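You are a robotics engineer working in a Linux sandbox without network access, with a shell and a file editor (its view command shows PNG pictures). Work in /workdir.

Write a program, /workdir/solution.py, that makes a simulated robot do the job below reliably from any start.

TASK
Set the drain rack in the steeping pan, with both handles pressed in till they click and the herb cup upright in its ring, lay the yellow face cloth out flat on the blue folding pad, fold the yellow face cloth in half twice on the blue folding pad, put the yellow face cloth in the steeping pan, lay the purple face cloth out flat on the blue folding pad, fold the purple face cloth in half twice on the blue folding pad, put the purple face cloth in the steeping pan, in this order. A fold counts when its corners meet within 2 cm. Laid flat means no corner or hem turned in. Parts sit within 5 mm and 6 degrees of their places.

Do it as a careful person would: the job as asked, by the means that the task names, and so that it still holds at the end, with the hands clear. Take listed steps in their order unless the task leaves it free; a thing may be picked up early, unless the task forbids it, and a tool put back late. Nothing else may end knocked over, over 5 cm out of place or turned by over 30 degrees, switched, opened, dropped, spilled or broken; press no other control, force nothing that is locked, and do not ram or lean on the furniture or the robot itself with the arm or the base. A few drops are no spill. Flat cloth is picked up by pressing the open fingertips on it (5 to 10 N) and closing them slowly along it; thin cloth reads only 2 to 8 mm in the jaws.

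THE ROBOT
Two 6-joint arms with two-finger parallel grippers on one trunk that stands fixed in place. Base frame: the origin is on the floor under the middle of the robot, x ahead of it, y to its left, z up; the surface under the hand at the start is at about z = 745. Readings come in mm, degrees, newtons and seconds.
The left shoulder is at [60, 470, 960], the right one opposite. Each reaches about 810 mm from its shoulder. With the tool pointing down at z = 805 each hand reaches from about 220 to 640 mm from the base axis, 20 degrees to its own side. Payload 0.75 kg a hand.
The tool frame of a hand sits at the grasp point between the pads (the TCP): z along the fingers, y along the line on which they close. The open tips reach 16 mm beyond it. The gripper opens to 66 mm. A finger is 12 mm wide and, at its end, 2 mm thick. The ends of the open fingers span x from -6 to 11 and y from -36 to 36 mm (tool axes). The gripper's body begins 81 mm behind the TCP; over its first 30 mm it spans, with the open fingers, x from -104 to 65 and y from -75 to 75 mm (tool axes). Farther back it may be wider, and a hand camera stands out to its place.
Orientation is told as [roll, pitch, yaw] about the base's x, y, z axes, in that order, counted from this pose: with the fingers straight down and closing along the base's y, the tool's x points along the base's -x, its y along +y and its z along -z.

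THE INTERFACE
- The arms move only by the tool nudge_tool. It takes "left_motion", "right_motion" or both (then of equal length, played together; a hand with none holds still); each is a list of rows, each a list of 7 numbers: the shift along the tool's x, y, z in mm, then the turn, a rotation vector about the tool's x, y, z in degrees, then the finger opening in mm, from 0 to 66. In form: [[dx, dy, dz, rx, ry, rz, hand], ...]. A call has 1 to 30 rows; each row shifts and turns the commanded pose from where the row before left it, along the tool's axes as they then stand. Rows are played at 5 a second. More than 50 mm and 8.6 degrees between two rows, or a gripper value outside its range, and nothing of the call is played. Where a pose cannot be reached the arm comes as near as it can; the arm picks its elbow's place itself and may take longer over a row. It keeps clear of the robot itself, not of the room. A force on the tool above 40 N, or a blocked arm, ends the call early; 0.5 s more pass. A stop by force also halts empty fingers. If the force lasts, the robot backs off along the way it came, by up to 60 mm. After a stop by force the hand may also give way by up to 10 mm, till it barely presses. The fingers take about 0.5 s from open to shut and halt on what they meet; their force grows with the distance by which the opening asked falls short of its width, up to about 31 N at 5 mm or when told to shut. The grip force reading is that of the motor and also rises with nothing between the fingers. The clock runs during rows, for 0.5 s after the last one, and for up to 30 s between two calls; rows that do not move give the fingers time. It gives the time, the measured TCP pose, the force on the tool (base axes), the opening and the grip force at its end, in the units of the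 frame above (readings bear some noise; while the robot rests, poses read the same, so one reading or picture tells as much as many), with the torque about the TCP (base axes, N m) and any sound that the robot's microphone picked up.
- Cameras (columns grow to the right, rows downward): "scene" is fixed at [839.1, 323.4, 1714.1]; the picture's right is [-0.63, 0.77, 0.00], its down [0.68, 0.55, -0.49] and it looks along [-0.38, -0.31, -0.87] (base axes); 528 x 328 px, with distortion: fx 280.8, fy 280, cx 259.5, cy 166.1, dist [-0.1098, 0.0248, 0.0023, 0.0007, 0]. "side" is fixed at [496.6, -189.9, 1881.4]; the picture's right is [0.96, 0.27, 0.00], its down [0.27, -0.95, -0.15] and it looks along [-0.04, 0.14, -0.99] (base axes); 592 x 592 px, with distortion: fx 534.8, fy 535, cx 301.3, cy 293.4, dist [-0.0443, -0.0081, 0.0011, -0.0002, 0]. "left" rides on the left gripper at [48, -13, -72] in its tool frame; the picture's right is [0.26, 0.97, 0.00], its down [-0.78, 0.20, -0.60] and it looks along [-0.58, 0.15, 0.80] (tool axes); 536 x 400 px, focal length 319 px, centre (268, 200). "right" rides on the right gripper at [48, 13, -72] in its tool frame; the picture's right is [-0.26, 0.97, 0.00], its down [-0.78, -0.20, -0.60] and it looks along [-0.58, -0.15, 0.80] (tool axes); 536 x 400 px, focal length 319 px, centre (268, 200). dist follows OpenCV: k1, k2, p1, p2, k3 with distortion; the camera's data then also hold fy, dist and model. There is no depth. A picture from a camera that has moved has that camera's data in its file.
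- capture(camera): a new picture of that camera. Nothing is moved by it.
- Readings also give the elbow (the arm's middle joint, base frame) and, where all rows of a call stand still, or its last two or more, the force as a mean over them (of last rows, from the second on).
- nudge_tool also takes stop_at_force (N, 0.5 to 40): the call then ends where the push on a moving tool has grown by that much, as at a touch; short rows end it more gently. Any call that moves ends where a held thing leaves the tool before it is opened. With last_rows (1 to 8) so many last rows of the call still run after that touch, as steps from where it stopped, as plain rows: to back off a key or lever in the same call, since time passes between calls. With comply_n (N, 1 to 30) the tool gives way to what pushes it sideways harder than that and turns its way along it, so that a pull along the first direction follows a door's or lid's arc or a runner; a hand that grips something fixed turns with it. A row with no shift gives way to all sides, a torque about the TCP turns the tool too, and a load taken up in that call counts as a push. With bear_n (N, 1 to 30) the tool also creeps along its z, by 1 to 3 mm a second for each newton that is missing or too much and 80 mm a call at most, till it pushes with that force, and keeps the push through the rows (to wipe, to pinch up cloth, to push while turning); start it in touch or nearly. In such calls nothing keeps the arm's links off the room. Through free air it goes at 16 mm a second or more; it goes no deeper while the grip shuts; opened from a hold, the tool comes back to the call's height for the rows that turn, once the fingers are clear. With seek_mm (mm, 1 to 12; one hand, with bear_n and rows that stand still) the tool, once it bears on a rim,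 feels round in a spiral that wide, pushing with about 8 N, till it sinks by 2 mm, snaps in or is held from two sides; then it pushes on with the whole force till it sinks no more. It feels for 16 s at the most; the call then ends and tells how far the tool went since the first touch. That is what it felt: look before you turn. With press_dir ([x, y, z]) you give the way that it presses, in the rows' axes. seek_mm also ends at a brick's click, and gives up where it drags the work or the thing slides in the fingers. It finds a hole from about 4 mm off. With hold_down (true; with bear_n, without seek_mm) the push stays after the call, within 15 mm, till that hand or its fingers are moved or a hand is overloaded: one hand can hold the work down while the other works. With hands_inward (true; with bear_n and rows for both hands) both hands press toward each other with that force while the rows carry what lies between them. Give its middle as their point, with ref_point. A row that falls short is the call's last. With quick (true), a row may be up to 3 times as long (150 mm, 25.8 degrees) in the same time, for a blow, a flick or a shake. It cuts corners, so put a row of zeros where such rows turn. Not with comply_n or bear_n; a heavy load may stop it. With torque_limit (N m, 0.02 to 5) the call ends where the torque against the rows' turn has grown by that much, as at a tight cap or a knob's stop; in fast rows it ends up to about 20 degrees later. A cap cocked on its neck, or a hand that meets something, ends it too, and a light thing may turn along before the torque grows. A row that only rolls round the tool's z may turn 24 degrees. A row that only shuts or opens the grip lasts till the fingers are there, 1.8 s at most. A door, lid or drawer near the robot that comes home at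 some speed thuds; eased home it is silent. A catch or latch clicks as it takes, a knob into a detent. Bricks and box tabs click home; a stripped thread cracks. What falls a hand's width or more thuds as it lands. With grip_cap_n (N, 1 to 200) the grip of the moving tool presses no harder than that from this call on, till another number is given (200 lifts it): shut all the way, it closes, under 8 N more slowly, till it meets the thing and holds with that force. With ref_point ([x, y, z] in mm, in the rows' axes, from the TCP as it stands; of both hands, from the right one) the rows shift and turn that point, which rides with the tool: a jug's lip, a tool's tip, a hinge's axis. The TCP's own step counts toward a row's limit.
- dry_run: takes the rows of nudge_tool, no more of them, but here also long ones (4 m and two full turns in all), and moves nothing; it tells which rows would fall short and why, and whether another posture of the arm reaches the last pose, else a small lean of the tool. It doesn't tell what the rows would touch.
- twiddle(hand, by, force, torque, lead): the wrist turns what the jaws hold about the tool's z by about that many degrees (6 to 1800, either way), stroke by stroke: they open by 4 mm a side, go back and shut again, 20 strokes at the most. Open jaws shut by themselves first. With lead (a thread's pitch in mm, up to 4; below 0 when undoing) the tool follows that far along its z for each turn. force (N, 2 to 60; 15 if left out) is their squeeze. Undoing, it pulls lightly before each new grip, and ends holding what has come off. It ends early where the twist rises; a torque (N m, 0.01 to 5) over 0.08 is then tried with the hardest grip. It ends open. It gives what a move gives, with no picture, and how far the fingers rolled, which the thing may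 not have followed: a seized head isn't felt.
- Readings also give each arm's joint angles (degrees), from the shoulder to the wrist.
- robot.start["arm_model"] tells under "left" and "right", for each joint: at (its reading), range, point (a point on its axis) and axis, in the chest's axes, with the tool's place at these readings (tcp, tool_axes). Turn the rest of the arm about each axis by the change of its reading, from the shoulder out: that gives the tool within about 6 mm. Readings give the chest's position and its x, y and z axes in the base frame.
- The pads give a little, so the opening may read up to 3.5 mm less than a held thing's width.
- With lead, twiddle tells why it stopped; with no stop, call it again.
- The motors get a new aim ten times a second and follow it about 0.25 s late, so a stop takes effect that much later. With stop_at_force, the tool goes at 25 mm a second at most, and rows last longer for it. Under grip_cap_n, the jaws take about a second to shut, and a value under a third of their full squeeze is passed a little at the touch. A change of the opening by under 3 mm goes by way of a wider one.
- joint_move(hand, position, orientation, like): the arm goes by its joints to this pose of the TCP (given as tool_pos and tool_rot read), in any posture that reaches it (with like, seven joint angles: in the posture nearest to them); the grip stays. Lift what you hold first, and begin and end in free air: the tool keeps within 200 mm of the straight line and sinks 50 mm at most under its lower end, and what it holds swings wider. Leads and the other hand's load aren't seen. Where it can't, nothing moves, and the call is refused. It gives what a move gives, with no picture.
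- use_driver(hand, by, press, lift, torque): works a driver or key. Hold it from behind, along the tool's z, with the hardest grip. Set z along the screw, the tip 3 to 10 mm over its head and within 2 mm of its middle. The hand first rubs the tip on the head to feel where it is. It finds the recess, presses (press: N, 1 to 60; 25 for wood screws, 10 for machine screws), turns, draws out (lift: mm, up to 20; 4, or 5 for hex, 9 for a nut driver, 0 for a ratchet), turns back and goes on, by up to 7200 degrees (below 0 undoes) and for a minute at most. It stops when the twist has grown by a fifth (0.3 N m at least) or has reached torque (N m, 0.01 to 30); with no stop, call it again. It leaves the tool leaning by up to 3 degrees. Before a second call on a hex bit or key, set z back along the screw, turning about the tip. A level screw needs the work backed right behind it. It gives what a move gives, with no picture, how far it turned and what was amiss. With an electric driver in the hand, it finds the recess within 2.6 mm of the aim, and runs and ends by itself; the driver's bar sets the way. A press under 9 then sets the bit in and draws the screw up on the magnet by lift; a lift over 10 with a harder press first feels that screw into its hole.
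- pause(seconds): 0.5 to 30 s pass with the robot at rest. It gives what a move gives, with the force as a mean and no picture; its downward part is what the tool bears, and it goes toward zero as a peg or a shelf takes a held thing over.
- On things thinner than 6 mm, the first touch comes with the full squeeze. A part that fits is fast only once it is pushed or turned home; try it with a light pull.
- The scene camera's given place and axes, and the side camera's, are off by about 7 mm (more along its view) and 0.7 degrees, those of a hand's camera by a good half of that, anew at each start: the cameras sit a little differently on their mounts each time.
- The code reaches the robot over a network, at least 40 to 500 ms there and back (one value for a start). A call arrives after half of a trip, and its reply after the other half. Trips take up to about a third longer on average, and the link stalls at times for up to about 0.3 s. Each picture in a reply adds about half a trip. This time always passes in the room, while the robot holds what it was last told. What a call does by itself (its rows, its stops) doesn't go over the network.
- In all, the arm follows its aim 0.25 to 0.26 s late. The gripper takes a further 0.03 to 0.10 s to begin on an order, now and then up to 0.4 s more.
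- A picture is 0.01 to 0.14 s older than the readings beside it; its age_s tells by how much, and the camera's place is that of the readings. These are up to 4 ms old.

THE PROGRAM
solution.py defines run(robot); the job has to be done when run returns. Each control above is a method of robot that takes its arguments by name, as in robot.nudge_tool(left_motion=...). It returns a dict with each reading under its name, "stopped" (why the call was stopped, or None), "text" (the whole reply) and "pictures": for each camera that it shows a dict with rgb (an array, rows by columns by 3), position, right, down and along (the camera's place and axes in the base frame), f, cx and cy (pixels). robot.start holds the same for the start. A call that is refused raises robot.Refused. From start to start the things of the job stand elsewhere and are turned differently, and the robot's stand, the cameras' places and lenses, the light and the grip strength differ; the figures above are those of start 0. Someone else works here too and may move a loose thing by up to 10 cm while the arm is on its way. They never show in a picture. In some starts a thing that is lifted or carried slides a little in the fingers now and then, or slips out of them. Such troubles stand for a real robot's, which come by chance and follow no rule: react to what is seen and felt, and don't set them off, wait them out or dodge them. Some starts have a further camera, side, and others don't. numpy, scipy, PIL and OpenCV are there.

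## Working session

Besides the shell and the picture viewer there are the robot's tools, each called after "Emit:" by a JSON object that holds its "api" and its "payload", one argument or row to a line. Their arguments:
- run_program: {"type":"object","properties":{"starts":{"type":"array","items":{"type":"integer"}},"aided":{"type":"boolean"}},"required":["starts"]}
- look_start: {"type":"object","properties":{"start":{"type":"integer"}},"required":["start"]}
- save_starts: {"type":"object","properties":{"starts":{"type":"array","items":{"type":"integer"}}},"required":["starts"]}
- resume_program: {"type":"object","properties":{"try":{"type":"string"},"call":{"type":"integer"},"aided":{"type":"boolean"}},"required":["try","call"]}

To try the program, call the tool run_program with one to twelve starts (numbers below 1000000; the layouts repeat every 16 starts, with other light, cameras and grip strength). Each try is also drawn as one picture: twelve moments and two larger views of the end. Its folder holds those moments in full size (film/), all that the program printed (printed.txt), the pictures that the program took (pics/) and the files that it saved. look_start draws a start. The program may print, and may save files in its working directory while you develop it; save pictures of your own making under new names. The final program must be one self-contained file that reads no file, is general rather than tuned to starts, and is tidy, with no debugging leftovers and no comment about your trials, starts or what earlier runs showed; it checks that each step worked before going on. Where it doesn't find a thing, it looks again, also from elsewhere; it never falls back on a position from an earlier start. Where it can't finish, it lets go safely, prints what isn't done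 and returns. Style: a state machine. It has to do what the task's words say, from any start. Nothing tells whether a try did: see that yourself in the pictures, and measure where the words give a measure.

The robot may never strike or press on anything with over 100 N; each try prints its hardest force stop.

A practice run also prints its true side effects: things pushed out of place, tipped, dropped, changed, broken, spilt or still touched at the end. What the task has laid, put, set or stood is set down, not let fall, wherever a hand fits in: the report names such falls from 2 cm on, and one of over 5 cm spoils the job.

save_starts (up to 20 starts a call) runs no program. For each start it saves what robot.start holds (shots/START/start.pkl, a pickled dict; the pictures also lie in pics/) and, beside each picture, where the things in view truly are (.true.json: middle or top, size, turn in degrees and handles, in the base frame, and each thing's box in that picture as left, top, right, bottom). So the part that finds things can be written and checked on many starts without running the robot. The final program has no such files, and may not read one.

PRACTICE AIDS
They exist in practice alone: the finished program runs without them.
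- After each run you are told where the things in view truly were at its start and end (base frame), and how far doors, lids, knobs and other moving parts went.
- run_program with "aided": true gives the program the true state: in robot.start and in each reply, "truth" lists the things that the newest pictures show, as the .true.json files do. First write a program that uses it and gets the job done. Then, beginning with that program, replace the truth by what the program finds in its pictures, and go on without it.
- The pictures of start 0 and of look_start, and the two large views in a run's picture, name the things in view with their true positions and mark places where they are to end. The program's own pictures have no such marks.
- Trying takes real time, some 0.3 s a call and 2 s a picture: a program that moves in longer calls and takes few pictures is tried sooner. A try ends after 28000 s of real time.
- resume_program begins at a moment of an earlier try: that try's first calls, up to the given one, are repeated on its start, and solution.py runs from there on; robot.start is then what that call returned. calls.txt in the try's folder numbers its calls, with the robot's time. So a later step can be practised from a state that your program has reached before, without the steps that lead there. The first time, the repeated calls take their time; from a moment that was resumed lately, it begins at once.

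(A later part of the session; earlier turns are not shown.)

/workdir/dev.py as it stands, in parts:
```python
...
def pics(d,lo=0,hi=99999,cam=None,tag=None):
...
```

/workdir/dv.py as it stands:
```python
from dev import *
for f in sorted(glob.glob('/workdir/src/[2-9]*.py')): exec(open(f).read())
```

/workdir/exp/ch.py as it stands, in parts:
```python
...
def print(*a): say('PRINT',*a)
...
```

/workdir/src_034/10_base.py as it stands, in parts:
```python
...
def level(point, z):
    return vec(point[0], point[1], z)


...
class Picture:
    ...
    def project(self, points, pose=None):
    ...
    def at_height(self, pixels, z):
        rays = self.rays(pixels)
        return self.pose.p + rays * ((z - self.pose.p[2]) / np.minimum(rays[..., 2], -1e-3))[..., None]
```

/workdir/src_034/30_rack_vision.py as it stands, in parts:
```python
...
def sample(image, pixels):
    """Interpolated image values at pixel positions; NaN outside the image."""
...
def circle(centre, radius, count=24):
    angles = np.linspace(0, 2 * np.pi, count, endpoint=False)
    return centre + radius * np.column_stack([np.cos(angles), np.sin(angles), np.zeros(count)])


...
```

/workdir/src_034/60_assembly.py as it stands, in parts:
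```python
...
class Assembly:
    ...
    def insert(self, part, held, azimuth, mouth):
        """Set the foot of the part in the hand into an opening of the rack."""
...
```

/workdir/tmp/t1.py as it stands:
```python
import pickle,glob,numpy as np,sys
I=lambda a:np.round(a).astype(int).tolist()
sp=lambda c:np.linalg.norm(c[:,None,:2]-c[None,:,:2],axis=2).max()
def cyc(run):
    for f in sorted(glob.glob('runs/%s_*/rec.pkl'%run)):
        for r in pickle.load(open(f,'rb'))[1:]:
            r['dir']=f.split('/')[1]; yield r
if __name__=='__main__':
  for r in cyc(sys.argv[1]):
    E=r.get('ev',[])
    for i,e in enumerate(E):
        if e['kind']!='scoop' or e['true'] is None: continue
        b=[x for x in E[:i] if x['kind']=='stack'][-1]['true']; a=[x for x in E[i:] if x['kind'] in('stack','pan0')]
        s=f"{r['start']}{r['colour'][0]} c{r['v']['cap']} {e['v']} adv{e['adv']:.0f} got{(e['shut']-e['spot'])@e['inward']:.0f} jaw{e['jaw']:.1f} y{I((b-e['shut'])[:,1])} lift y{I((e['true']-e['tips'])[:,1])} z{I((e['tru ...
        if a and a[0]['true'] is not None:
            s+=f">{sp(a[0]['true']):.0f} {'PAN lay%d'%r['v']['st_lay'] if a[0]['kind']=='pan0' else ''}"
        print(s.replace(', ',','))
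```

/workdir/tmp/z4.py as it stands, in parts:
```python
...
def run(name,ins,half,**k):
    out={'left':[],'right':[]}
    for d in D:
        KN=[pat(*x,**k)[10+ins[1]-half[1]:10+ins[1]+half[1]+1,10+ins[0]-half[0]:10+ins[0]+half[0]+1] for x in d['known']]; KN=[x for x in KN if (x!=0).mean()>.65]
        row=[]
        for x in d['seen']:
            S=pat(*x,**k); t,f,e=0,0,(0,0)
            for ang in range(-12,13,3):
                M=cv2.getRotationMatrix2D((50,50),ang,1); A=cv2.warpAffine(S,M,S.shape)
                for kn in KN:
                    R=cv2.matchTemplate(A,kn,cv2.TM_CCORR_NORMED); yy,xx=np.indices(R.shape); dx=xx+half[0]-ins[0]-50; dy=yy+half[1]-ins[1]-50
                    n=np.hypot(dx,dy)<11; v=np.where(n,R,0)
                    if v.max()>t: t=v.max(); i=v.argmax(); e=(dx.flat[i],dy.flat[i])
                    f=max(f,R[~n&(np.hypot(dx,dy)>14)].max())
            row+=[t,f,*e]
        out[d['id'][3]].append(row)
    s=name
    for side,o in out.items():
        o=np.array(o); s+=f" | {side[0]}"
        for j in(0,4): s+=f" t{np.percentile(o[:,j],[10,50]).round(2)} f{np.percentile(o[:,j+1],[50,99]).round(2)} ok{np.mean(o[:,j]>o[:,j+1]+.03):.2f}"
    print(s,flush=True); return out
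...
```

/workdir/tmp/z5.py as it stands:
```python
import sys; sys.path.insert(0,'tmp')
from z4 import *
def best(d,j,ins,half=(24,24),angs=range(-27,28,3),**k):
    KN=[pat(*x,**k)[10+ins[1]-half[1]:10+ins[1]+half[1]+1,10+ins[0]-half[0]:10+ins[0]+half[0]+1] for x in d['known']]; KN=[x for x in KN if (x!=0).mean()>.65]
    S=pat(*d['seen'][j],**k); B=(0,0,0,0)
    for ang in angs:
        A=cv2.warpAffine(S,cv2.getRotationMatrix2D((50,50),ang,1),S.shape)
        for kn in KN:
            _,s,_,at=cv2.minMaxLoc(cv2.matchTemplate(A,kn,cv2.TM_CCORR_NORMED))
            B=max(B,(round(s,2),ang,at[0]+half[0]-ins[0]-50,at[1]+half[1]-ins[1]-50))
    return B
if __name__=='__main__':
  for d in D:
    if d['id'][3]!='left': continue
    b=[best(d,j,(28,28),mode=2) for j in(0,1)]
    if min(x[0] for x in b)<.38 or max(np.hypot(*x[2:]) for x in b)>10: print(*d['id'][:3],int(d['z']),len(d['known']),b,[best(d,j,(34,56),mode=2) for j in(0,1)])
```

View /workdir/tmp/a.png

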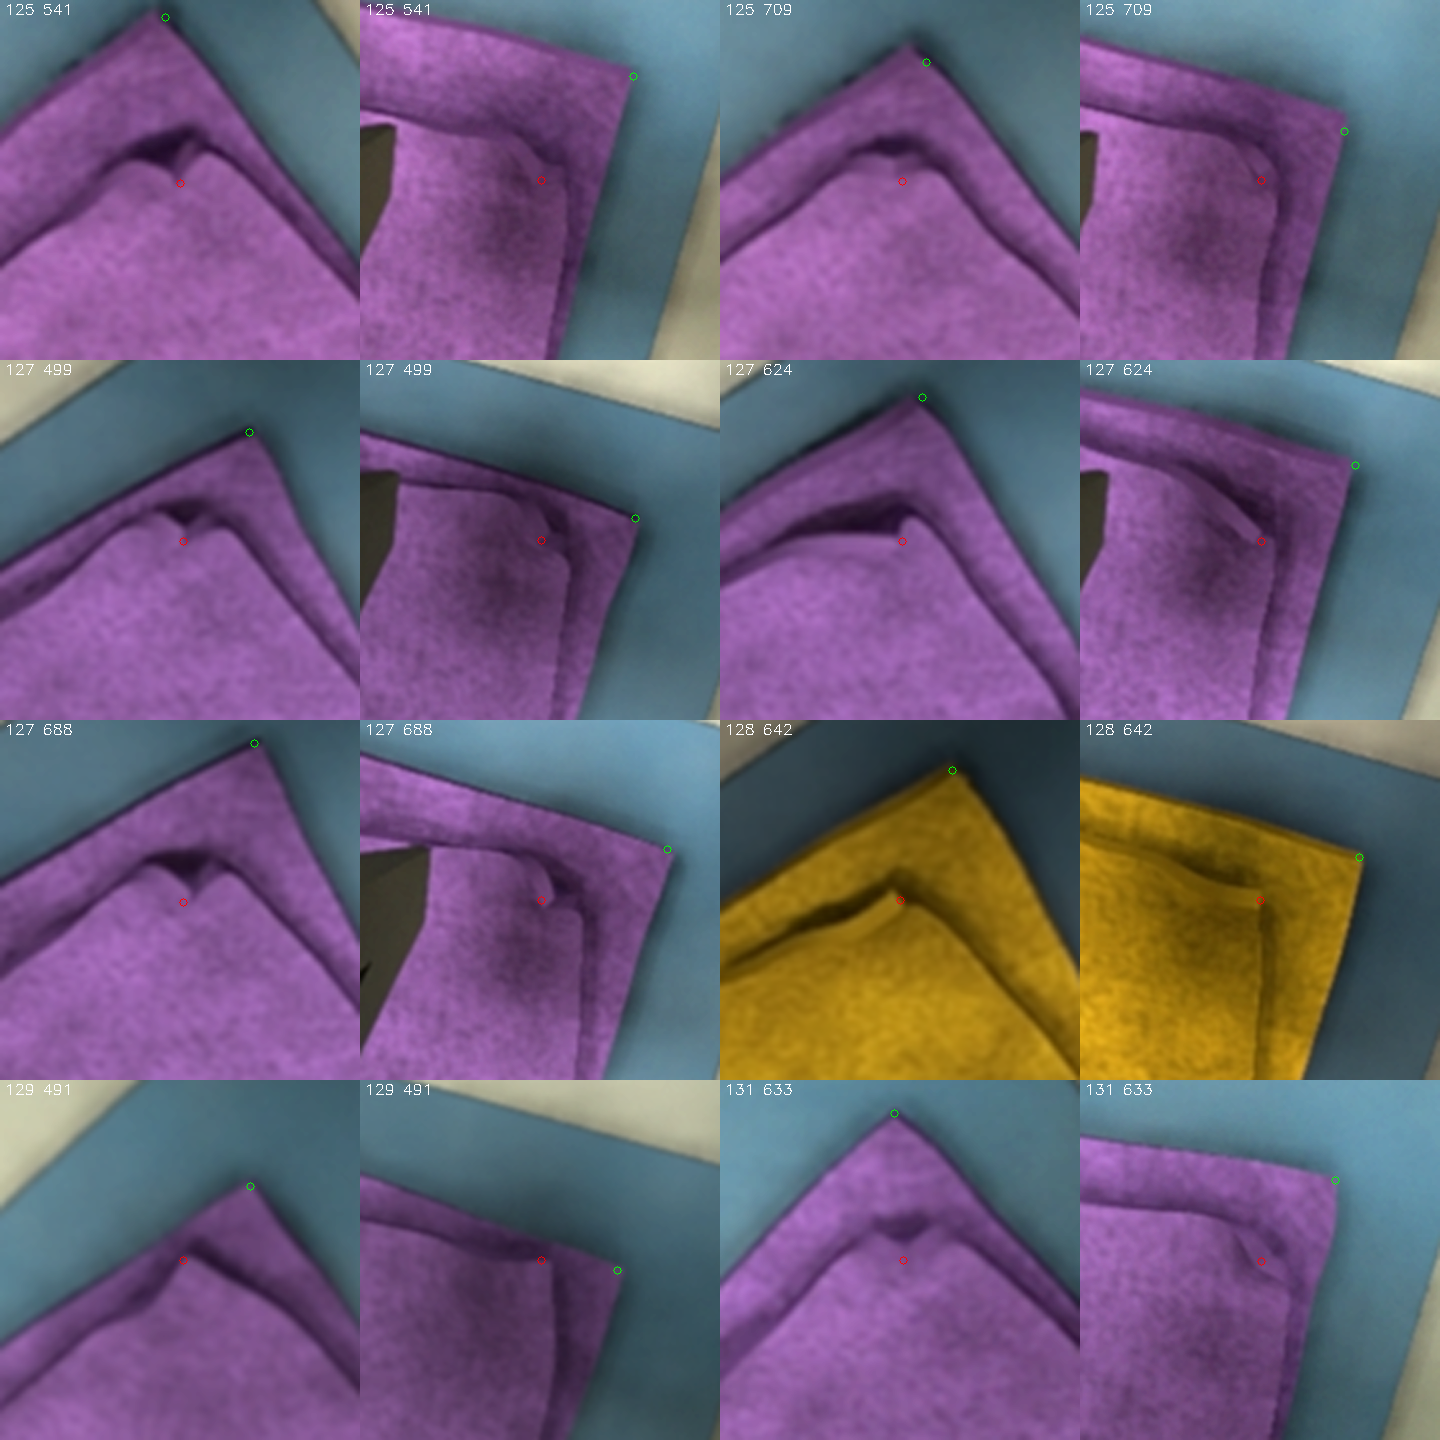

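```bash
cd /workdir; cat > tmp/z7.py <<'EOF'
import sys; sys.path.insert(0,'tmp')
from t1 import *
from z5 import *
R={(r['start'],r['colour'][0],e['n']):(r,i) for r in cyc('035') for i,e in enumerate([e for e in r.get('ev',[]) if e['kind']=='hem'])}
rows=[]
for d in D:
    r,i=R[d['id'][:3]]
    if i: continue
    s=d['id'][3][0]; P=r['fold_once_P'+s]; b=max(best(d,j,ins,angs=range(-15,16,3),mode=2) for j in(0,1) for ins in((28,28),))
    F=r['ev'][0]; u=2 if s=='l' else 1; a=F['axes']*[[1],[-1 if s=='l' else 1]]; c=F['est'][u]
    rows.append((s,P['skew'],P['roll'],round(P['jaw'],1),int(d['z']),b[2],b[3],b[0],I(a@(P['spot']-F['true'][u])),I(a@(P['shut']-F['true'][u])),r['v']['cap'],r['start']))
for x in sorted(rows): print(*x,sep=' ',end=' | ' if (k:=globals().get('k',0)+1)%2 else '\n')
EOF
timeout 500 ./py tmp/z7.py | sed 's/, /,/g;s/\.0 / /g'
```

```text
l 0 12 2.3 759 -3 -2 0.56 [-10,20] [-11,18] 200 124 | l 0 12 2.5 760 -4 5 0.59 [-15,22] [-18,20] 200 124
l 0 12 3.8 763 -4 3 0.65 [-20,20] [-25,21] 200 122 | l 0 12 3.9 763 -3 1 0.64 [-15,23] [-20,21] 200 124
l 0 12 4.3 764 -3 -7 0.51 [-15,18] [-17,17] 200 120 | l 5 12 2.4 760 -3 -3 0.49 [-10,20] [-10,18] 200 130
l 5 12 2.4 762 -4 -3 0.48 [-18,19] [-16,17] 200 122 | l 5 12 2.7 770 -8 -3 0.28 [-15,16] [-11,14] 200 124
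l 5 12 3.5 759 -3 -4 0.44 [-13,15] [-12,14] 200 130 | l 5 12 3.7 763 -1 2 0.65 [-19,20] [-22,17] 200 122
l 5 12 4.2 769 -6 1 0.55 [-21,19] [-23,17] 200 122 | l 10 12 2.3 759 -2 -2 0.45 [-14,19] [-14,17] 200 130
l 10 12 2.4 766 -9 1 0.37 [-7,16] [-6,15] 12 123 | l 10 12 2.6 760 -9 -2 0.62 [-13,21] [-11,17] 12 129
l 10 12 3.6 770 -8 -6 0.48 [-15,23] [-15,22] 200 130 | l 10 12 4.3 756 -7 -1 0.57 [-14,19] [-13,16] 200 124
l 15 12 2.4 758 -5 -5 0.55 [-16,22] [-12,22] 200 120 | l 15 12 3 760 -3 -4 0.57 [-9,20] [-10,16] 12 127
l 15 12 3 763 -3 -4 0.59 [-14,22] [-11,17] 12 121 | l 15 12 3.4 768 -5 -1 0.62 [-19,16] [-22,14] 200 126
l 15 12 3.4 769 -6 -5 0.56 [-16,21] [-16,20] 12 123 | l 15 12 3.5 767 -6 -3 0.57 [-17,22] [-17,19] 200 120
l 15 12 3.5 767 -3 -2 0.51 [-16,22] [-17,20] 200 120 | l 15 12 3.5 776 -22 18 0.23 [-16,21] [-18,19] 200 120
l 15 12 3.6 758 -5 -5 0.49 [-15,12] [-15,9] 12 125 | l 15 12 3.6 772 -15 -9 0.54 [-16,17] [-15,14] 12 125
l 15 12 3.7 769 -8 -11 0.49 [-16,18] [-12,14] 12 125 | l 15 12 4 769 -3 -3 0.51 [-17,23] [-18,19] 200 128
l 15 12 4.1 769 -8 -3 0.62 [-14,20] [-16,19] 12 129 | l 15 12 5.4 766 -5 -5 0.53 [-18,21] [-18,20] 200 120
l 15 12 5.9 777 -21 8 0.29 [0,6] [-1,5] 12 125 | l 20 12 2 761 -4 -1 0.64 [-17,18] [-10,15] 12 125
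l 20 12 2.7 761 -6 -4 0.64 [-16,15] [-15,16] 200 126 | l 20 12 3.3 762 -6 -6 0.58 [-16,18] [-15,16] 12 129
l 20 12 3.6 767 -11 -7 0.5 [-15,13] [-13,12] 12 125 | l 20 12 3.7 768 -7 -2 0.55 [-19,17] [-21,13] 200 126
l 20 12 3.7 770 -9 -4 0.55 [-17,18] [-19,16] 200 128 | l 20 12 3.8 766 -4 0 0.56 [-17,19] [-15,17] 200 126
l 20 12 3.9 767 1 -1 0.62 [-16,24] [-18,21] 12 131 | l 20 12 3.9 769 -7 -3 0.53 [-17,19] [-18,17] 200 128
l 20 12 4.7 762 -2 -4 0.62 [-17,24] [-18,21] 12 129 | l 20 12 5.1 769 -8 -5 0.54 [-17,17] [-19,15] 200 128
l 25 12 2.7 762 -5 -10 0.47 [-15,15] [-17,13] 12 129 | l 25 12 3.3 766 -8 -4 0.53 [-15,24] [-16,18] 12 121
l 25 12 3.3 766 -7 -5 0.54 [-14,22] [-13,19] 200 128 | l 25 12 3.6 768 -8 -3 0.49 [-19,18] [-20,16] 200 126
l 25 12 3.8 767 -7 -8 0.63 [-18,23] [-20,22] 12 127 | l 25 12 4.1 767 -9 -9 0.57 [-10,19] [-11,19] 12 127
l 25 12 4.5 771 -16 -8 0.51 [-13,19] [-15,20] 12 127 | l 25 12 4.6 769 -10 -4 0.49 [-16,21] [-17,19] 200 128
l 25 12 4.7 770 -14 -7 0.51 [-14,22] [-15,20] 12 127 | l 30 12 3.1 765 -5 -4 0.6 [-11,23] [-12,20] 200 128
l 30 12 3.1 770 -6 -5 0.56 [-19,23] [-18,19] 12 131 | l 30 12 3.4 768 -7 -3 0.51 [-15,21] [-18,19] 12 121
l 30 12 3.5 769 -7 -4 0.49 [-17,20] [-19,18] 200 126 | l 30 12 3.8 770 -7 -6 0.47 [-14,21] [-14,18] 200 128
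l 30 12 3.9 768 -9 -10 0.52 [-13,22] [-13,20] 12 127 | l 30 12 4.1 764 -6 -3 0.49 [-12,23] [-11,21] 12 121
l 35 12 3.8 767 -12 -9 0.44 [-13,16] [-12,15] 12 131 | l 35 12 4.1 768 -11 -9 0.58 [-14,23] [-15,22] 12 131
l 35 12 4.3 768 -14 -10 0.53 [-12,24] [-9,21] 12 127 | l 40 12 4.4 770 -12 -17 0.53 [-12,18] [-13,15] 12 127
r 0 12 2.3 757 -5 1 0.63 [-15,18] [-12,14] 12 129 | r 5 12 4.3 765 -2 -1 0.5 [-17,20] [-15,18] 12 125
r 10 12 2.6 762 -7 -1 0.57 [-14,17] [-12,15] 12 131 | r 10 12 2.7 759 -2 -1 0.56 [-13,19] [-11,15] 12 125
r 10 12 2.7 760 -2 1 0.59 [-15,17] [-12,13] 12 131 | r 10 12 3 762 -6 1 0.63 [-11,20] [-10,16] 12 125
r 10 12 3.2 758 -6 0 0.54 [-20,17] [-24,13] 200 120 | r 10 12 4 767 -44 -22 0.29 [-16,13] [-15,10] 200 120
r 10 12 4 767 -2 0 0.57 [-18,20] [-19,19] 12 129 | r 10 12 4.4 766 -7 -3 0.64 [-17,16] [-20,13] 12 129
r 10 12 4.8 758 -6 1 0.58 [-15,19] [-15,16] 12 131 | r 15 12 2.6 762 -4 -5 0.45 [-15,15] [-16,14] 200 120
r 15 12 2.7 758 -6 -2 0.56 [-14,13] [-15,12] 200 120 | r 15 12 2.8 759 -3 -3 0.57 [-13,18] [-12,18] 12 125
r 15 12 2.8 760 -3 -3 0.55 [-16,22] [-15,18] 12 123 | r 15 12 3.4 758 -3 -3 0.51 [-17,20] [-18,17] 200 120
r 15 12 4 757 -5 -1 0.5 [-15,20] [-13,17] 12 125 | r 15 12 4.1 765 -9 -3 0.58 [-16,17] [-18,15] 12 129
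r 15 12 4.3 766 -10 -2 0.61 [-19,18] [-15,15] 12 129 | r 15 12 4.5 766 -5 -4 0.58 [-17,19] [-19,18] 12 125
r 15 12 4.6 767 -6 0 0.7 [-16,20] [-18,19] 12 131 | r 20 12 2.3 757 -5 0 0.5 [-10,18] [-14,16] 200 120
r 20 12 2.5 756 -10 -5 0.68 [-11,21] [-7,17] 200 124 | r 20 12 2.5 758 -2 -4 0.58 [-16,25] [-15,22] 200 126
r 25 12 2.5 764 -9 -1 0.54 [-16,17] [-14,14] 12 127 | r 25 12 3.1 769 -6 -2 0.51 [-17,20] [-18,18] 200 128
r 25 12 3.4 768 -10 -1 0.47 [-19,21] [-21,21] 200 130 | r 30 12 2.3 760 -3 -3 0.46 [-12,21] [-13,20] 200 122
r 30 12 2.7 763 -8 -5 0.53 [-15,21] [-18,19] 200 130 | r 30 12 2.9 766 -7 -3 0.42 [-16,16] [-21,19] 200 130
r 30 12 3.1 765 -4 -2 0.61 [-16,23] [-18,21] 200 126 | r 30 12 3.3 762 -4 -6 0.55 [-15,22] [-15,22] 200 122
r 30 12 3.3 773 -7 -7 0.32 [-19,22] [-18,22] 200 128 | r 30 12 3.5 766 -8 -2 0.41 [-19,22] [-21,21] 200 128
r 30 12 3.8 771 -7 -6 0.54 [-15,22] [-16,24] 200 122 | r 30 12 3.9 766 -6 -7 0.32 [-16,22] [-21,22] 200 122
r 30 12 3.9 768 -7 -7 0.5 [-15,21] [-16,17] 200 126 | r 30 12 4.4 761 0 -2 0.55 [-15,24] [-17,24] 200 126
r 35 12 2.2 762 -7 -4 0.5 [-13,23] [-14,24] 200 124 | r 35 12 2.5 757 -1 -1 0.55 [-15,23] [-13,22] 200 128
r 35 12 2.6 759 -3 0 0.46 [-19,22] [-18,19] 200 128 | r 35 12 2.8 756 -3 -1 0.45 [-17,20] [-18,20] 200 128
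r 35 12 2.8 756 -1 -2 0.51 [-11,23] [-8,17] 12 121 | r 35 12 3 767 -3 -3 0.36 [-16,22] [-16,21] 200 130
r 35 12 3.1 758 -4 -3 0.41 [-14,22] [-14,20] 12 121 | r 35 12 3.3 762 -2 -1 0.58 [-15,24] [-16,24] 200 126
r 35 12 3.3 766 -10 -8 0.52 [-15,23] [-14,22] 200 124 | r 35 12 3.5 763 -6 -1 0.63 [-17,22] [-19,22] 200 128
r 35 12 3.5 766 -9 -4 0.48 [-13,23] [-16,21] 200 124 | r 35 12 3.7 765 -8 -3 0.47 [-17,19] [-17,15] 12 127
r 35 12 3.8 766 -10 -4 0.54 [-16,16] [-18,15] 12 127 | r 35 12 3.9 762 -5 1 0.59 [-18,21] [-22,22] 200 128
r 35 12 3.9 763 -7 -4 0.42 [-16,15] [-14,14] 12 127 | r 35 12 3.9 764 -2 -2 0.44 [-16,24] [-17,22] 200 126
r 35 12 4 773 -19 -1 0.46 [-17,14] [-16,14] 12 127 | r 35 12 4.1 767 -11 -4 0.63 [-20,21] [-21,20] 12 123
r 35 12 4.1 768 -9 -6 0.52 [-17,20] [-19,16] 12 121 | r 35 12 4.2 763 -8 0 0.55 [-16,19] [-16,18] 12 127
r 35 12 4.5 763 -5 -2 0.57 [-13,21] [-14,21] 200 124 | r 40 12 2.7 759 -7 -3 0.63 [-13,26] [-13,24] 12 121
r 40 12 3.2 753 -5 0 0.46 [-10,23] [-12,22] 12 127 | r 40 12 4.1 766 -7 -9 0.37 [-15,17] [-16,12] 12 127
```

```bash
cd /workdir; sed -i 's/n=np.hypot(dx,dy)<11/n=np.hypot(dx+6,dy+4)<15/; s/np.hypot(dx,dy)>14/np.hypot(dx+6,dy+4)>20/; s/\[50,99\]/[50,97]/; s/\[10,50\]/[5,50]/' tmp/z4.py; cat > tmp/z8.py <<'EOF'
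import sys; sys.path.insert(0,'tmp')
from z4 import *
run('loc3w   ',(28,28),(24,24),mode=2)
run('loc3w c3',(28,28),(24,24),mode=2,c=3)
run('loc4    ',(28,28),(24,24),mode=2,loc=4.5)
run('big 34  ',(34,34),(28,28),mode=2)
run('big 38  ',(38,38),(32,32),mode=2)
run('f1.3    ',(34,34),(28,28),mode=2,f=1.3)
EOF
timeout 550 ./py tmp/z8.py
```

```text
loc3w    | l t[0.35 0.53] f[0.27 0.32] ok0.96 t[0.32 0.48] f[0.26 0.32] ok0.96 | r t[0.38 0.54] f[0.26 0.33] ok0.99 t[0.38 0.53] f[0.25 0.33] ok0.99
loc3w c3 | l t[0.3  0.48] f[0.23 0.28] ok0.95 t[0.3  0.45] f[0.23 0.28] ok0.96 | r t[0.32 0.49] f[0.23 0.29] ok0.98 t[0.33 0.48] f[0.22 0.27] ok0.97
loc4     | l t[0.35 0.54] f[0.27 0.33] ok0.99 t[0.33 0.49] f[0.26 0.32] ok0.97 | r t[0.4  0.56] f[0.26 0.32] ok0.99 t[0.4  0.55] f[0.25 0.32] ok0.99
big 34   | l t[0.33 0.55] f[0.23 0.31] ok0.97 t[0.28 0.47] f[0.23 0.28] ok0.96 | r t[0.38 0.53] f[0.23 0.3 ] ok0.98 t[0.35 0.49] f[0.22 0.26] ok0.99
big 38   | l t[0.31 0.53] f[0.19 0.26] ok0.96 t[0.24 0.45] f[0.2  0.25] ok0.94 | r t[0.33 0.49] f[0.2  0.24] ok0.99 t[0.32 0.46] f[0.19 0.24] ok0.99
f1.3     | l t[0.35 0.6 ] f[0.25 0.34] ok0.97 t[0.31 0.5 ] f[0.25 0.31] ok0.97 | r t[0.43 0.59] f[0.25 0.33] ok0.98 t[0.39 0.54] f[0.24 0.29] ok0.99
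```

```bash
cd /workdir; cat tmp/w5.py; ./py tmp/w5.py 035 | cut -c1-200
```

```text
import sys; sys.path.insert(0,'tmp')
from t1 import *
for run in sys.argv[1:]:
  for r in cyc(run):
    E=r.get('ev',[])
    for i,e in enumerate(E):
        if e['kind']!='scoop' or e['true'] is None: continue
        b=[x for x in E[:i] if x['kind']=='stack'][-1]['true']; a=[x for x in E[i+1:] if x['kind'] in('stack','pan0','scoop')]
        if not a or a[0]['kind']!='pan0' or a[0]['true'] is None: continue
        t=a[0]['true']; ax=a[0]['axes']; d=(t-t[0])@ax.T; d0=(b-b[0])@e['axes'].T
        print(f"{r['start']}{r['colour'][0]} {e['v']} adv{e['adv']:.0f} jaw{e['jaw']:.1f} y{I((b-e['shut'])[:,1])} w{sp(b):.0f}->{sp(t):.0f} ok{int(a[0].get('ok',9))} d{I((d-d0)[1:])} z{I(t[:,2]-759)}".replace(', ',','))
120y (13,6,8,13,10) adv8 jaw8.2 y[-16,-22,-32,-15] w20->24 ok0 d[[-6,-3],[-12,-4],[-15,-5]] z[3,6,3,13]
120y (13,6,20,13,10) adv7 jaw10.8 y[-23,-27,-35,-17] w21->21 ok0 d[[-6,-1],[-7,-7],[-1,-5]] z[2,9,11,13]
120y (13,6,8,21,10) adv6 jaw11.3 y[-32,-34,-51,-28] w26->31 ok1 d[[7,-7],[0,-8],[2,-2]] z[2,6,7,13]
121y (28,0,20,21,10) adv0 jaw14.2 y[-31,-45,-48,-43] w20->26 ok1 d[[-1,2],[-3,-8],[-6,-5]] z[10,2,17,28]
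121p (28,0,8,13,0) adv0 jaw9.5 y[-33,-38,-52,-39] w21->24 ok1 d[[-6,-1],[-3,-3],[-4,-6]] z[39,42,46,53]
121p (28,6,20,13,10) adv4 jaw16.6 y[-32,-44,-39,-36] w16->17 ok0 d[[-15,-5],[-9,-4],[-10,-7]] z[34,55,60,64]
122y (13,0,20,13,10) adv1 jaw8.3 y[-23,-28,-39,-20] w21->23 ok0 d[[-13,3],[-14,0],[-13,2]] z[12,20,24,16]
122y (13,0,20,21,0) adv0 jaw11.1 y[-16,-20,-30,-10] w20->22 ok0 d[[-9,-7],[-17,-5],[-22,-8]] z[6,9,7,25]
122y (13,6,20,13,10) adv4 jaw10.6 y[-18,-22,-28,-12] w18->29 ok0 d[[-19,-10],[-18,-19],[-19,-23]] z[2,21,24,37]
124y (28,6,20,21,10) adv6 jaw11.4 y[-35,-41,-50,-36] w16->20 ok1 d[[-3,-4],[2,0],[-9,-6]] z[2,8,13,13]
124p (13,6,8,21,10) adv5 jaw9.7 y[-19,-24,-29,-12] w18->21 ok0 d[[-7,-2],[-2,-10],[-3,-20]] z[22,29,26,44]
125y (13,6,8,13,10) adv5 jaw12.2 y[-18,-27,-28,-20] w13->26 ok1 d[[-3,-9],[-4,-15],[-5,-15]] z[2,9,15,20]
125p (13,0,20,21,10) adv1 jaw10.4 y[-20,-27,-31,-17] w19->19 ok1 d[[-3,-2],[-1,-5],[1,-10]] z[35,29,24,37]
126y (13,0,8,13,10) adv3 jaw12.9 y[-29,-35,-25,-15] w22->27 ok1 d[[-4,-3],[-4,-6],[-7,1]] z[3,6,18,14]
126p (28,6,8,13,10) adv6 jaw10.9 y[-46,-46,-52,-35] w18->22 ok1 d[[-3,-10],[-2,-14],[-6,-12]] z[26,31,33,41]
127y (28,0,20,13,0) adv0 jaw11.2 y[-51,-58,-47,-36] w26->40 ok1 d[[1,-30],[6,-34],[5,-39]] z[17,15,33,45]
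129y (28,0,8,13,10) adv0 jaw11.3 y[-37,-39,-49,-27] w22->28 ok1 d[[9,-5],[13,-8],[14,-9]] z[4,9,12,23]
129p (28,0,20,13,10) adv0 jaw11.5 y[-41,-51,-48,-28] w25->29 ok1 d[[-2,-17],[0,-21],[2,-20]] z[15,30,35,45]
130y (13,6,20,21,0) adv6 jaw12.6 y[-26,-25,-39,-19] w21->27 ok1 d[[0,-2],[-3,0],[-6,5]] z[5,11,14,15]
131y (13,0,8,21,10) adv0 jaw16.9 y[-19,-29,-26,-17] w17->24 ok1 d[[1,-7],[5,-15],[7,-10]] z[2,4,11,21]
131p (13,6,8,13,0) adv4 jaw12.0 y[-23,-35,-27,-15] w24->30 ok1 d[[-10,-14],[-8,-24],[-3,-37]] z[32,35,40,64]
```

```bash
cd /workdir; cat > tmp/z9.py <<'EOF'
import sys; sys.path.insert(0,'tmp')
from t1 import *
from dv import *
T=[]
for r in cyc(sys.argv[1]):
    E=r.get('ev',[])
    for i,e in enumerate(E):
        if e['kind']!='pan1' or e['true'] is None: continue
        p=pics(r['dir'],e['n']-1,e['n'],['right'])[-1]; t=e['true']; ax=e['axes']
        steps=np.arange(-45,175,.8); mid=level(t.mean(0),t[:,2].mean())
        g=np.dstack(np.meshgrid(steps,steps))[...,::-1]@ax+mid
        im=np.nan_to_num(sample(p.rgb,p.project(g))); im=np.clip(im*(200/np.percentile(im,95)),0,255).astype(np.uint8).copy()
        for q,col in zip(t,((255,0,0),(0,255,0),(0,255,255),(255,255,255))):
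            a=(ax@(p.at_height(p.project(q),mid[2])-mid)+45)/.8; cv2.circle(im,(int(a[1]),int(a[0])),3,col,1)
        cv2.putText(im,f"{r['start']}{r['colour'][0]} w{sp(t):.0f} ok{int(E[i-1]['ok'])}",(4,14),0,.5,(255,0,0)); T.append(im)
while len(T)%6: T.append(T[0]*0)
im=np.vstack([np.hstack(T[i:i+6]) for i in range(0,len(T),6)]); cv2.imwrite('tmp/a.png',im[...,::-1])
EOF
timeout 200 ./py tmp/z9.py 035
```

```text
(no output)
```

View /workdir/tmp/a.png

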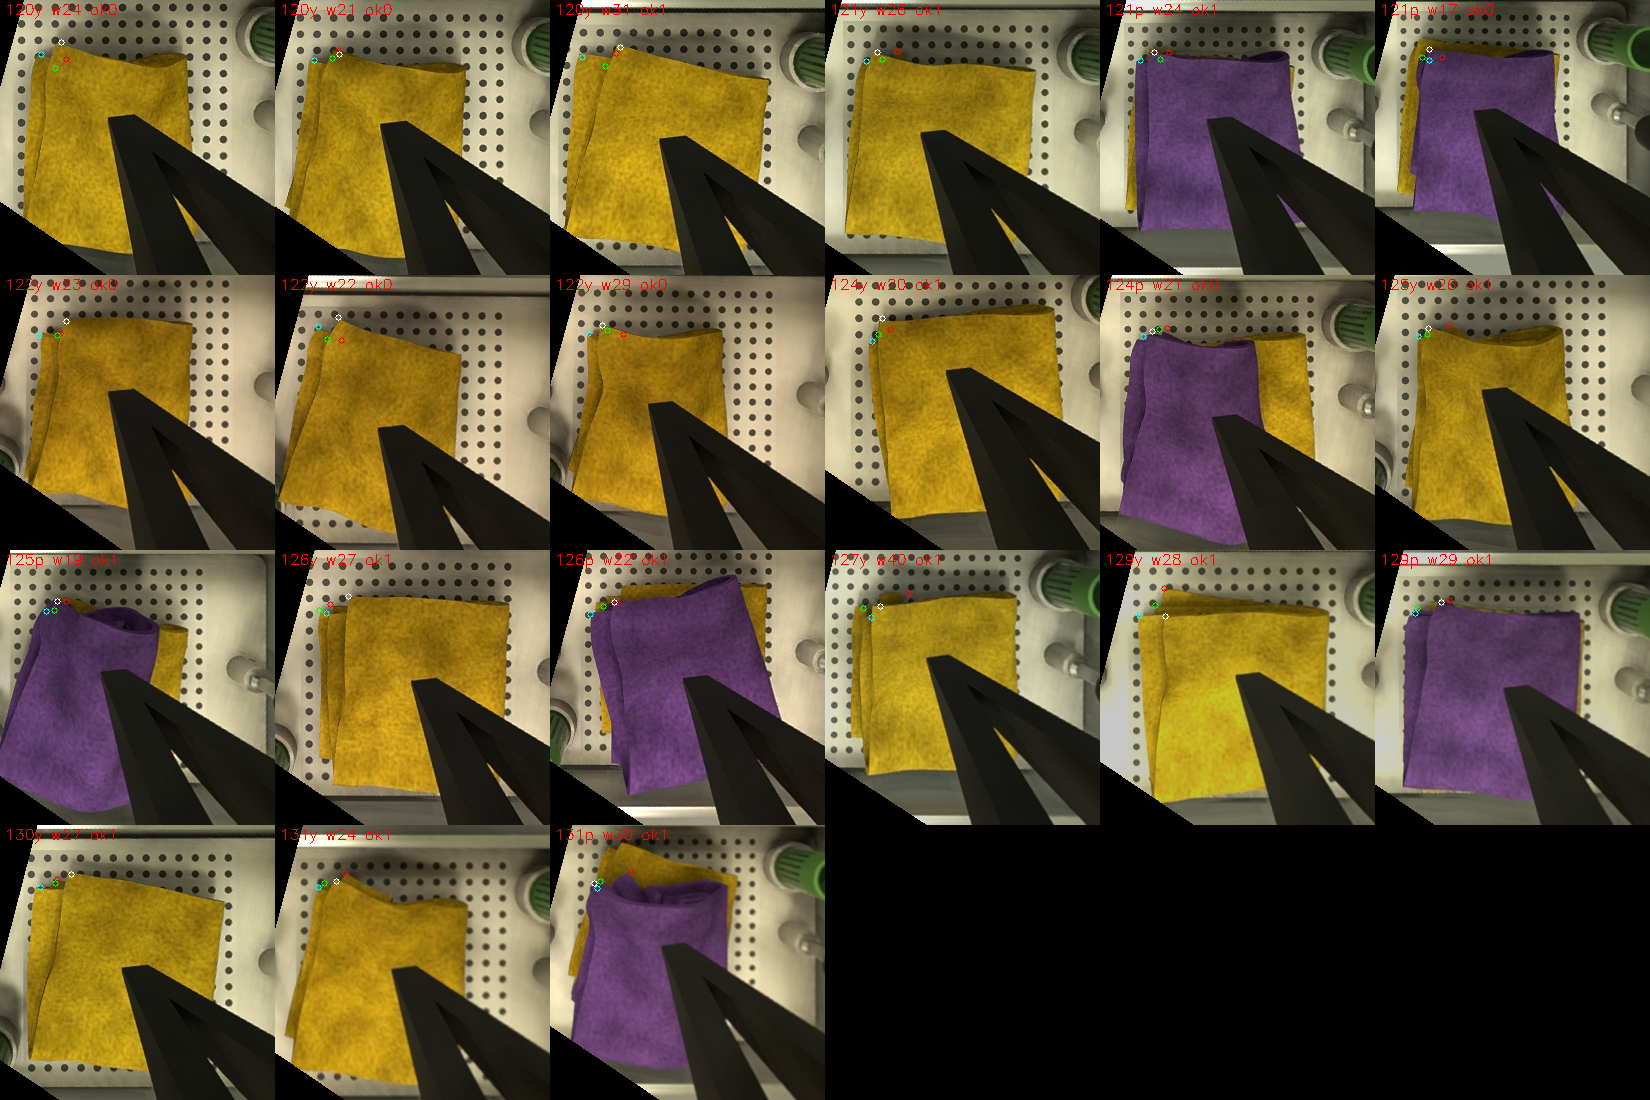

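```bash
cd /workdir; cat > tmp/a1.py <<'EOF'
import sys; sys.path.insert(0,'tmp')
from t1 import *
for run in sys.argv[1:]:
  for r in cyc(run):
    E=r.get('ev',[])
    for i,e in enumerate(E):
        if e['kind']!='scoop' or e['true'] is None: continue
        b=[x for x in E[:i] if x['kind']=='stack'][-1]['true']; a=[x for x in E[i+1:] if x['kind'] in('stack','pan0','scoop')]
        if not a or a[0]['kind']!='pan0' or a[0]['true'] is None: continue
        t=a[0]['true']; ax=a[0]['axes']; d=(t-t[0])@ax.T; d0=(b-b[0])@e['axes'].T
        print(f"{run[1:]} {r['start']}{r['colour'][0]} {e['v']} j{e['jaw']:.0f} {I(e['axes']@(b[0]-e['shut']))} w{sp(b):.0f}>{sp(t):.0f} {I(d0[1:])}>{I(d[1:])}".replace(', ',','))
EOF
./py tmp/a1.py 028 029 034; grep -n "def variant" -A3 exp/c10.py exp/c11.py exp/c12.py | cut -c1-220; grep -n "note(W,'scoop'" exp/c1[012].py | grep -o "v=(.*"
```

```text
28 84y (27,6,10,0.4) j12 [-42,-24] w26>31 [[4,-9],[5,-11],[-10,10]]>[[0,-26],[1,-31],[-15,-6]]
28 85y (27,3.5,4,0) j13 [-18,-28] w31>36 [[-18,-17],[-18,-25],[-16,-15]]>[[-17,-23],[-17,-32],[-11,-26]]
28 85p (27,6,10,0.4) j9 [-39,-20] w14>16 [[0,1],[4,0],[-3,12]]>[[1,-3],[8,-7],[-5,2]]
28 86y (27,6,10,0) j8 [-16,-23] w24>96 [[-16,2],[-24,-2],[-16,16]]>[[33,-85],[20,-94],[25,-78]]
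28 86p (22,6,10,0.4) j9 [-44,-27] w21>17 [[5,-13],[1,0],[-5,6]]>[[7,-15],[3,-9],[-6,-3]]
28 87y (27,6,10,0.4) j14 [-30,-23] w19>30 [[-6,-18],[-8,-14],[-5,-6]]>[[-9,-29],[-13,-27],[-8,-23]]
28 87p (22,3.5,10,0.4) j10 [-32,-23] w16>17 [[-7,-3],[-4,0],[-2,12]]>[[-8,-13],[-10,-13],[-15,2]]
28 88y (27,3.5,4,0.4) j9 [-24,-29] w14>25 [[-10,-4],[-9,5],[-7,10]]>[[-5,-25],[-4,-19],[-6,-12]]
28 89y (22,6,10,0.4) j15 [-25,-27] w31>31 [[-4,-31],[-13,-25],[-1,-20]]>[[5,-31],[-11,-27],[-4,-17]]
28 89p (22,3.5,4,0.4) j17 [-34,-31] w20>19 [[-5,-2],[1,-7],[-6,12]]>[[0,-12],[9,-17],[-3,-11]]
28 90y (22,3.5,4,0.4) j11 [-33,-17] w28>27 [[-6,-18],[-13,-25],[-1,-24]]>[[0,-23],[-9,-26],[2,-22]]
28 90p (22,6,4,0) j14 [-34,-32] w15>28 [[-2,-10],[-9,-8],[-2,5]]>[[-5,-8],[-18,-21],[-17,-10]]
28 91y (27,3.5,10,0.4) j12 [-14,-23] w26>26 [[-19,-10],[-21,-16],[-22,2]]>[[-18,-11],[-20,-16],[-21,0]]
28 91p (27,3.5,10,0) j10 [-42,-31] w14>25 [[9,-9],[6,-5],[3,4]]>[[19,-16],[11,-13],[7,-5]]
28 92y (22,6,4,0) j9 [-28,-17] w33>106 [[-9,-31],[-12,-29],[5,-19]]>[[52,-92],[41,-81],[58,-78]]
28 92p (22,3.5,10,0) j10 [-39,-26] w22>27 [[7,-21],[-2,-14],[14,-5]]>[[17,-21],[6,-17],[12,-12]]
28 93y (27,6,4,0.4) j12 [-33,-10] w32>37 [[-2,-32],[-9,-19],[-6,-14]]>[[3,-37],[-5,-24],[0,-19]]
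28 93p (22,3.5,4,0) j12 [-42,-19] w37>38 [[14,-34],[5,-19],[5,-18]]>[[19,-33],[1,-15],[0,-16]]
28 94y (22,3.5,4,0.4) j13 [-25,-33] w18>19 [[-9,-14],[-14,-11],[-2,-3]]>[[-7,-14],[-16,-11],[-4,-3]]
28 94p (22,3.5,4,0.4) j10 [-36,-30] w25>36 [[3,-25],[1,-19],[9,-17]]>[[15,-33],[8,-25],[16,-20]]
28 95y (22,6,10,0.4) j11 [-17,-23] w28>30 [[-20,-12],[-28,-3],[-21,1]]>[[-20,-14],[-30,-1],[-20,1]]
28 95p (22,3.5,10,0.4) j12 [-36,-23] w19>17 [[6,-11],[-2,-19],[9,-12]]>[[9,-13],[1,-17],[6,-7]]
29 100y (26,3.5,10.0,0.4) j12 [-41,-18] w13>35 [[7,-10],[-1,-11],[-1,0]]>[[9,-26],[2,-35],[-3,-24]]
29 101y (16,3.5,10.0,0.4) j10 [-40,-3] w31>34 [[12,-29],[-2,-26],[0,-21]]>[[3,-25],[-7,-33],[-5,-33]]
29 102y (21,3.5,10.0,0.4) j10 [-26,-13] w15>20 [[-10,5],[-11,-10],[-8,4]]>[[-9,-3],[-12,-16],[-15,-5]]
29 102p (21,3.5,10.0,0.4) j10 [-39,-20] w12>9 [[-1,-5],[8,-1],[11,-2]]>[[-5,-7],[1,-9],[3,-8]]
29 103y (26,3.5,10.0,0.4) j10 [-29,-25] w16>18 [[3,-9],[-10,-6],[-5,5]]>[[3,-12],[-9,-15],[-5,-3]]
29 107y (16,3.5,10.0,0.4) j16 [-45,4] w47>95 [[21,-41],[6,-35],[11,-38]]>[[47,-82],[32,-84],[39,-86]]
29 96y (21,3.5,10.0,0.4) j9 [-29,0] w24>94 [[1,-18],[-8,-23],[-4,-22]]>[[40,-84],[29,-88],[32,-88]]
34 109y (1,18,18,7) j14 [-36,-33] w17>18 [[5,-6],[3,-17],[-1,-7]]>[[-3,-2],[-2,-16],[-16,-5]]
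34 111y (1,23,23,0) j11 [-29,-26] w15>24 [[9,-8],[4,-14],[8,-9]]>[[5,-16],[0,-24],[-1,-20]]
34 112y (1,18,33,0) j11 [-32,-26] w17>22 [[14,0],[6,-14],[0,1]]>[[3,-2],[-4,-19],[-12,2]]
34 114y (1,23,23,0) j13 [-31,-35] w19>22 [[9,-2],[11,-13],[6,5]]>[[-2,-7],[0,-20],[-9,0]]
34 115y (1,23,23,0) j9 [-28,-31] w20>23 [[8,1],[7,-15],[0,4]]>[[-5,-3],[-4,-22],[-17,-3]]
34 115p (0,18,33,0) j12 [-46,-29] w20>19 [[9,-9],[11,-17],[5,-1]]>[[9,-9],[10,-16],[0,-4]]
34 115p (1,18,18,0) j12 [-34,-28] w18>26 [[13,-4],[8,-15],[3,3]]>[[13,-12],[4,-26],[-6,-6]]
exp/c10.py:4:def variant(W):
exp/c10.py-5-    v=dict(st_roll=pick((22,27)),st_press=pick((3.5,6)),st_short=pick((10,4)),st_still=pick((0,.4))); v['st_lay']=v['st_roll']-pick((0,10))
exp/c10.py-6-    v['f_span'],v['f_roll'],v['f_press'],v['f_advance'],v['f_flap']=pick(((54,32,5,0,11),(54,32,5,6,14),(54,32,7,3,13),(66,24,5,0,14)))
exp/c10.py-7-    v['cap']=W.cap; W.__dict__.update(v); return v
--
exp/c11.py:5:def variant(W):
exp/c11.py-6-    v=dict(st_roll=pick((16,21,26)),st_still=pick((.4,.4,1)),f_first=pick((0,1))); v['st_lay']=v['st_roll']
exp/c11.py-7-    v['cap']=W.cap; W.__dict__.update(v); return v
exp/c11.py-8-def tc(W):
--
exp/c12.py:5:def variant(W):
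exp/c12.py-6-    v=dict(st_near=pick((1,1,0)),st_roll=pick((18,23)),st_more=pick((0,7)),st_still=.4,f_roll=pick((26,34)),f_short=pick((6,14)),f_high=pick((32,32,38)))
exp/c12.py-7-    v['st_lay']=v['st_roll']+pick((0,15)); v['f_shift']=vec(3,0) if v['st_near'] else vec(0,3)
exp/c12.py-8-    v['cap']=W.cap; W.__dict__.update(v); return v
v=(W.st_roll,W.st_press,W.st_short,W.st_still),tips=h.tips)
v=(W.st_roll,W.st_press,W.st_short,W.st_still),tips=h.tips)
v=(W.st_near,W.st_roll,W.st_lay,W.st_more),tips=h.tips)
```

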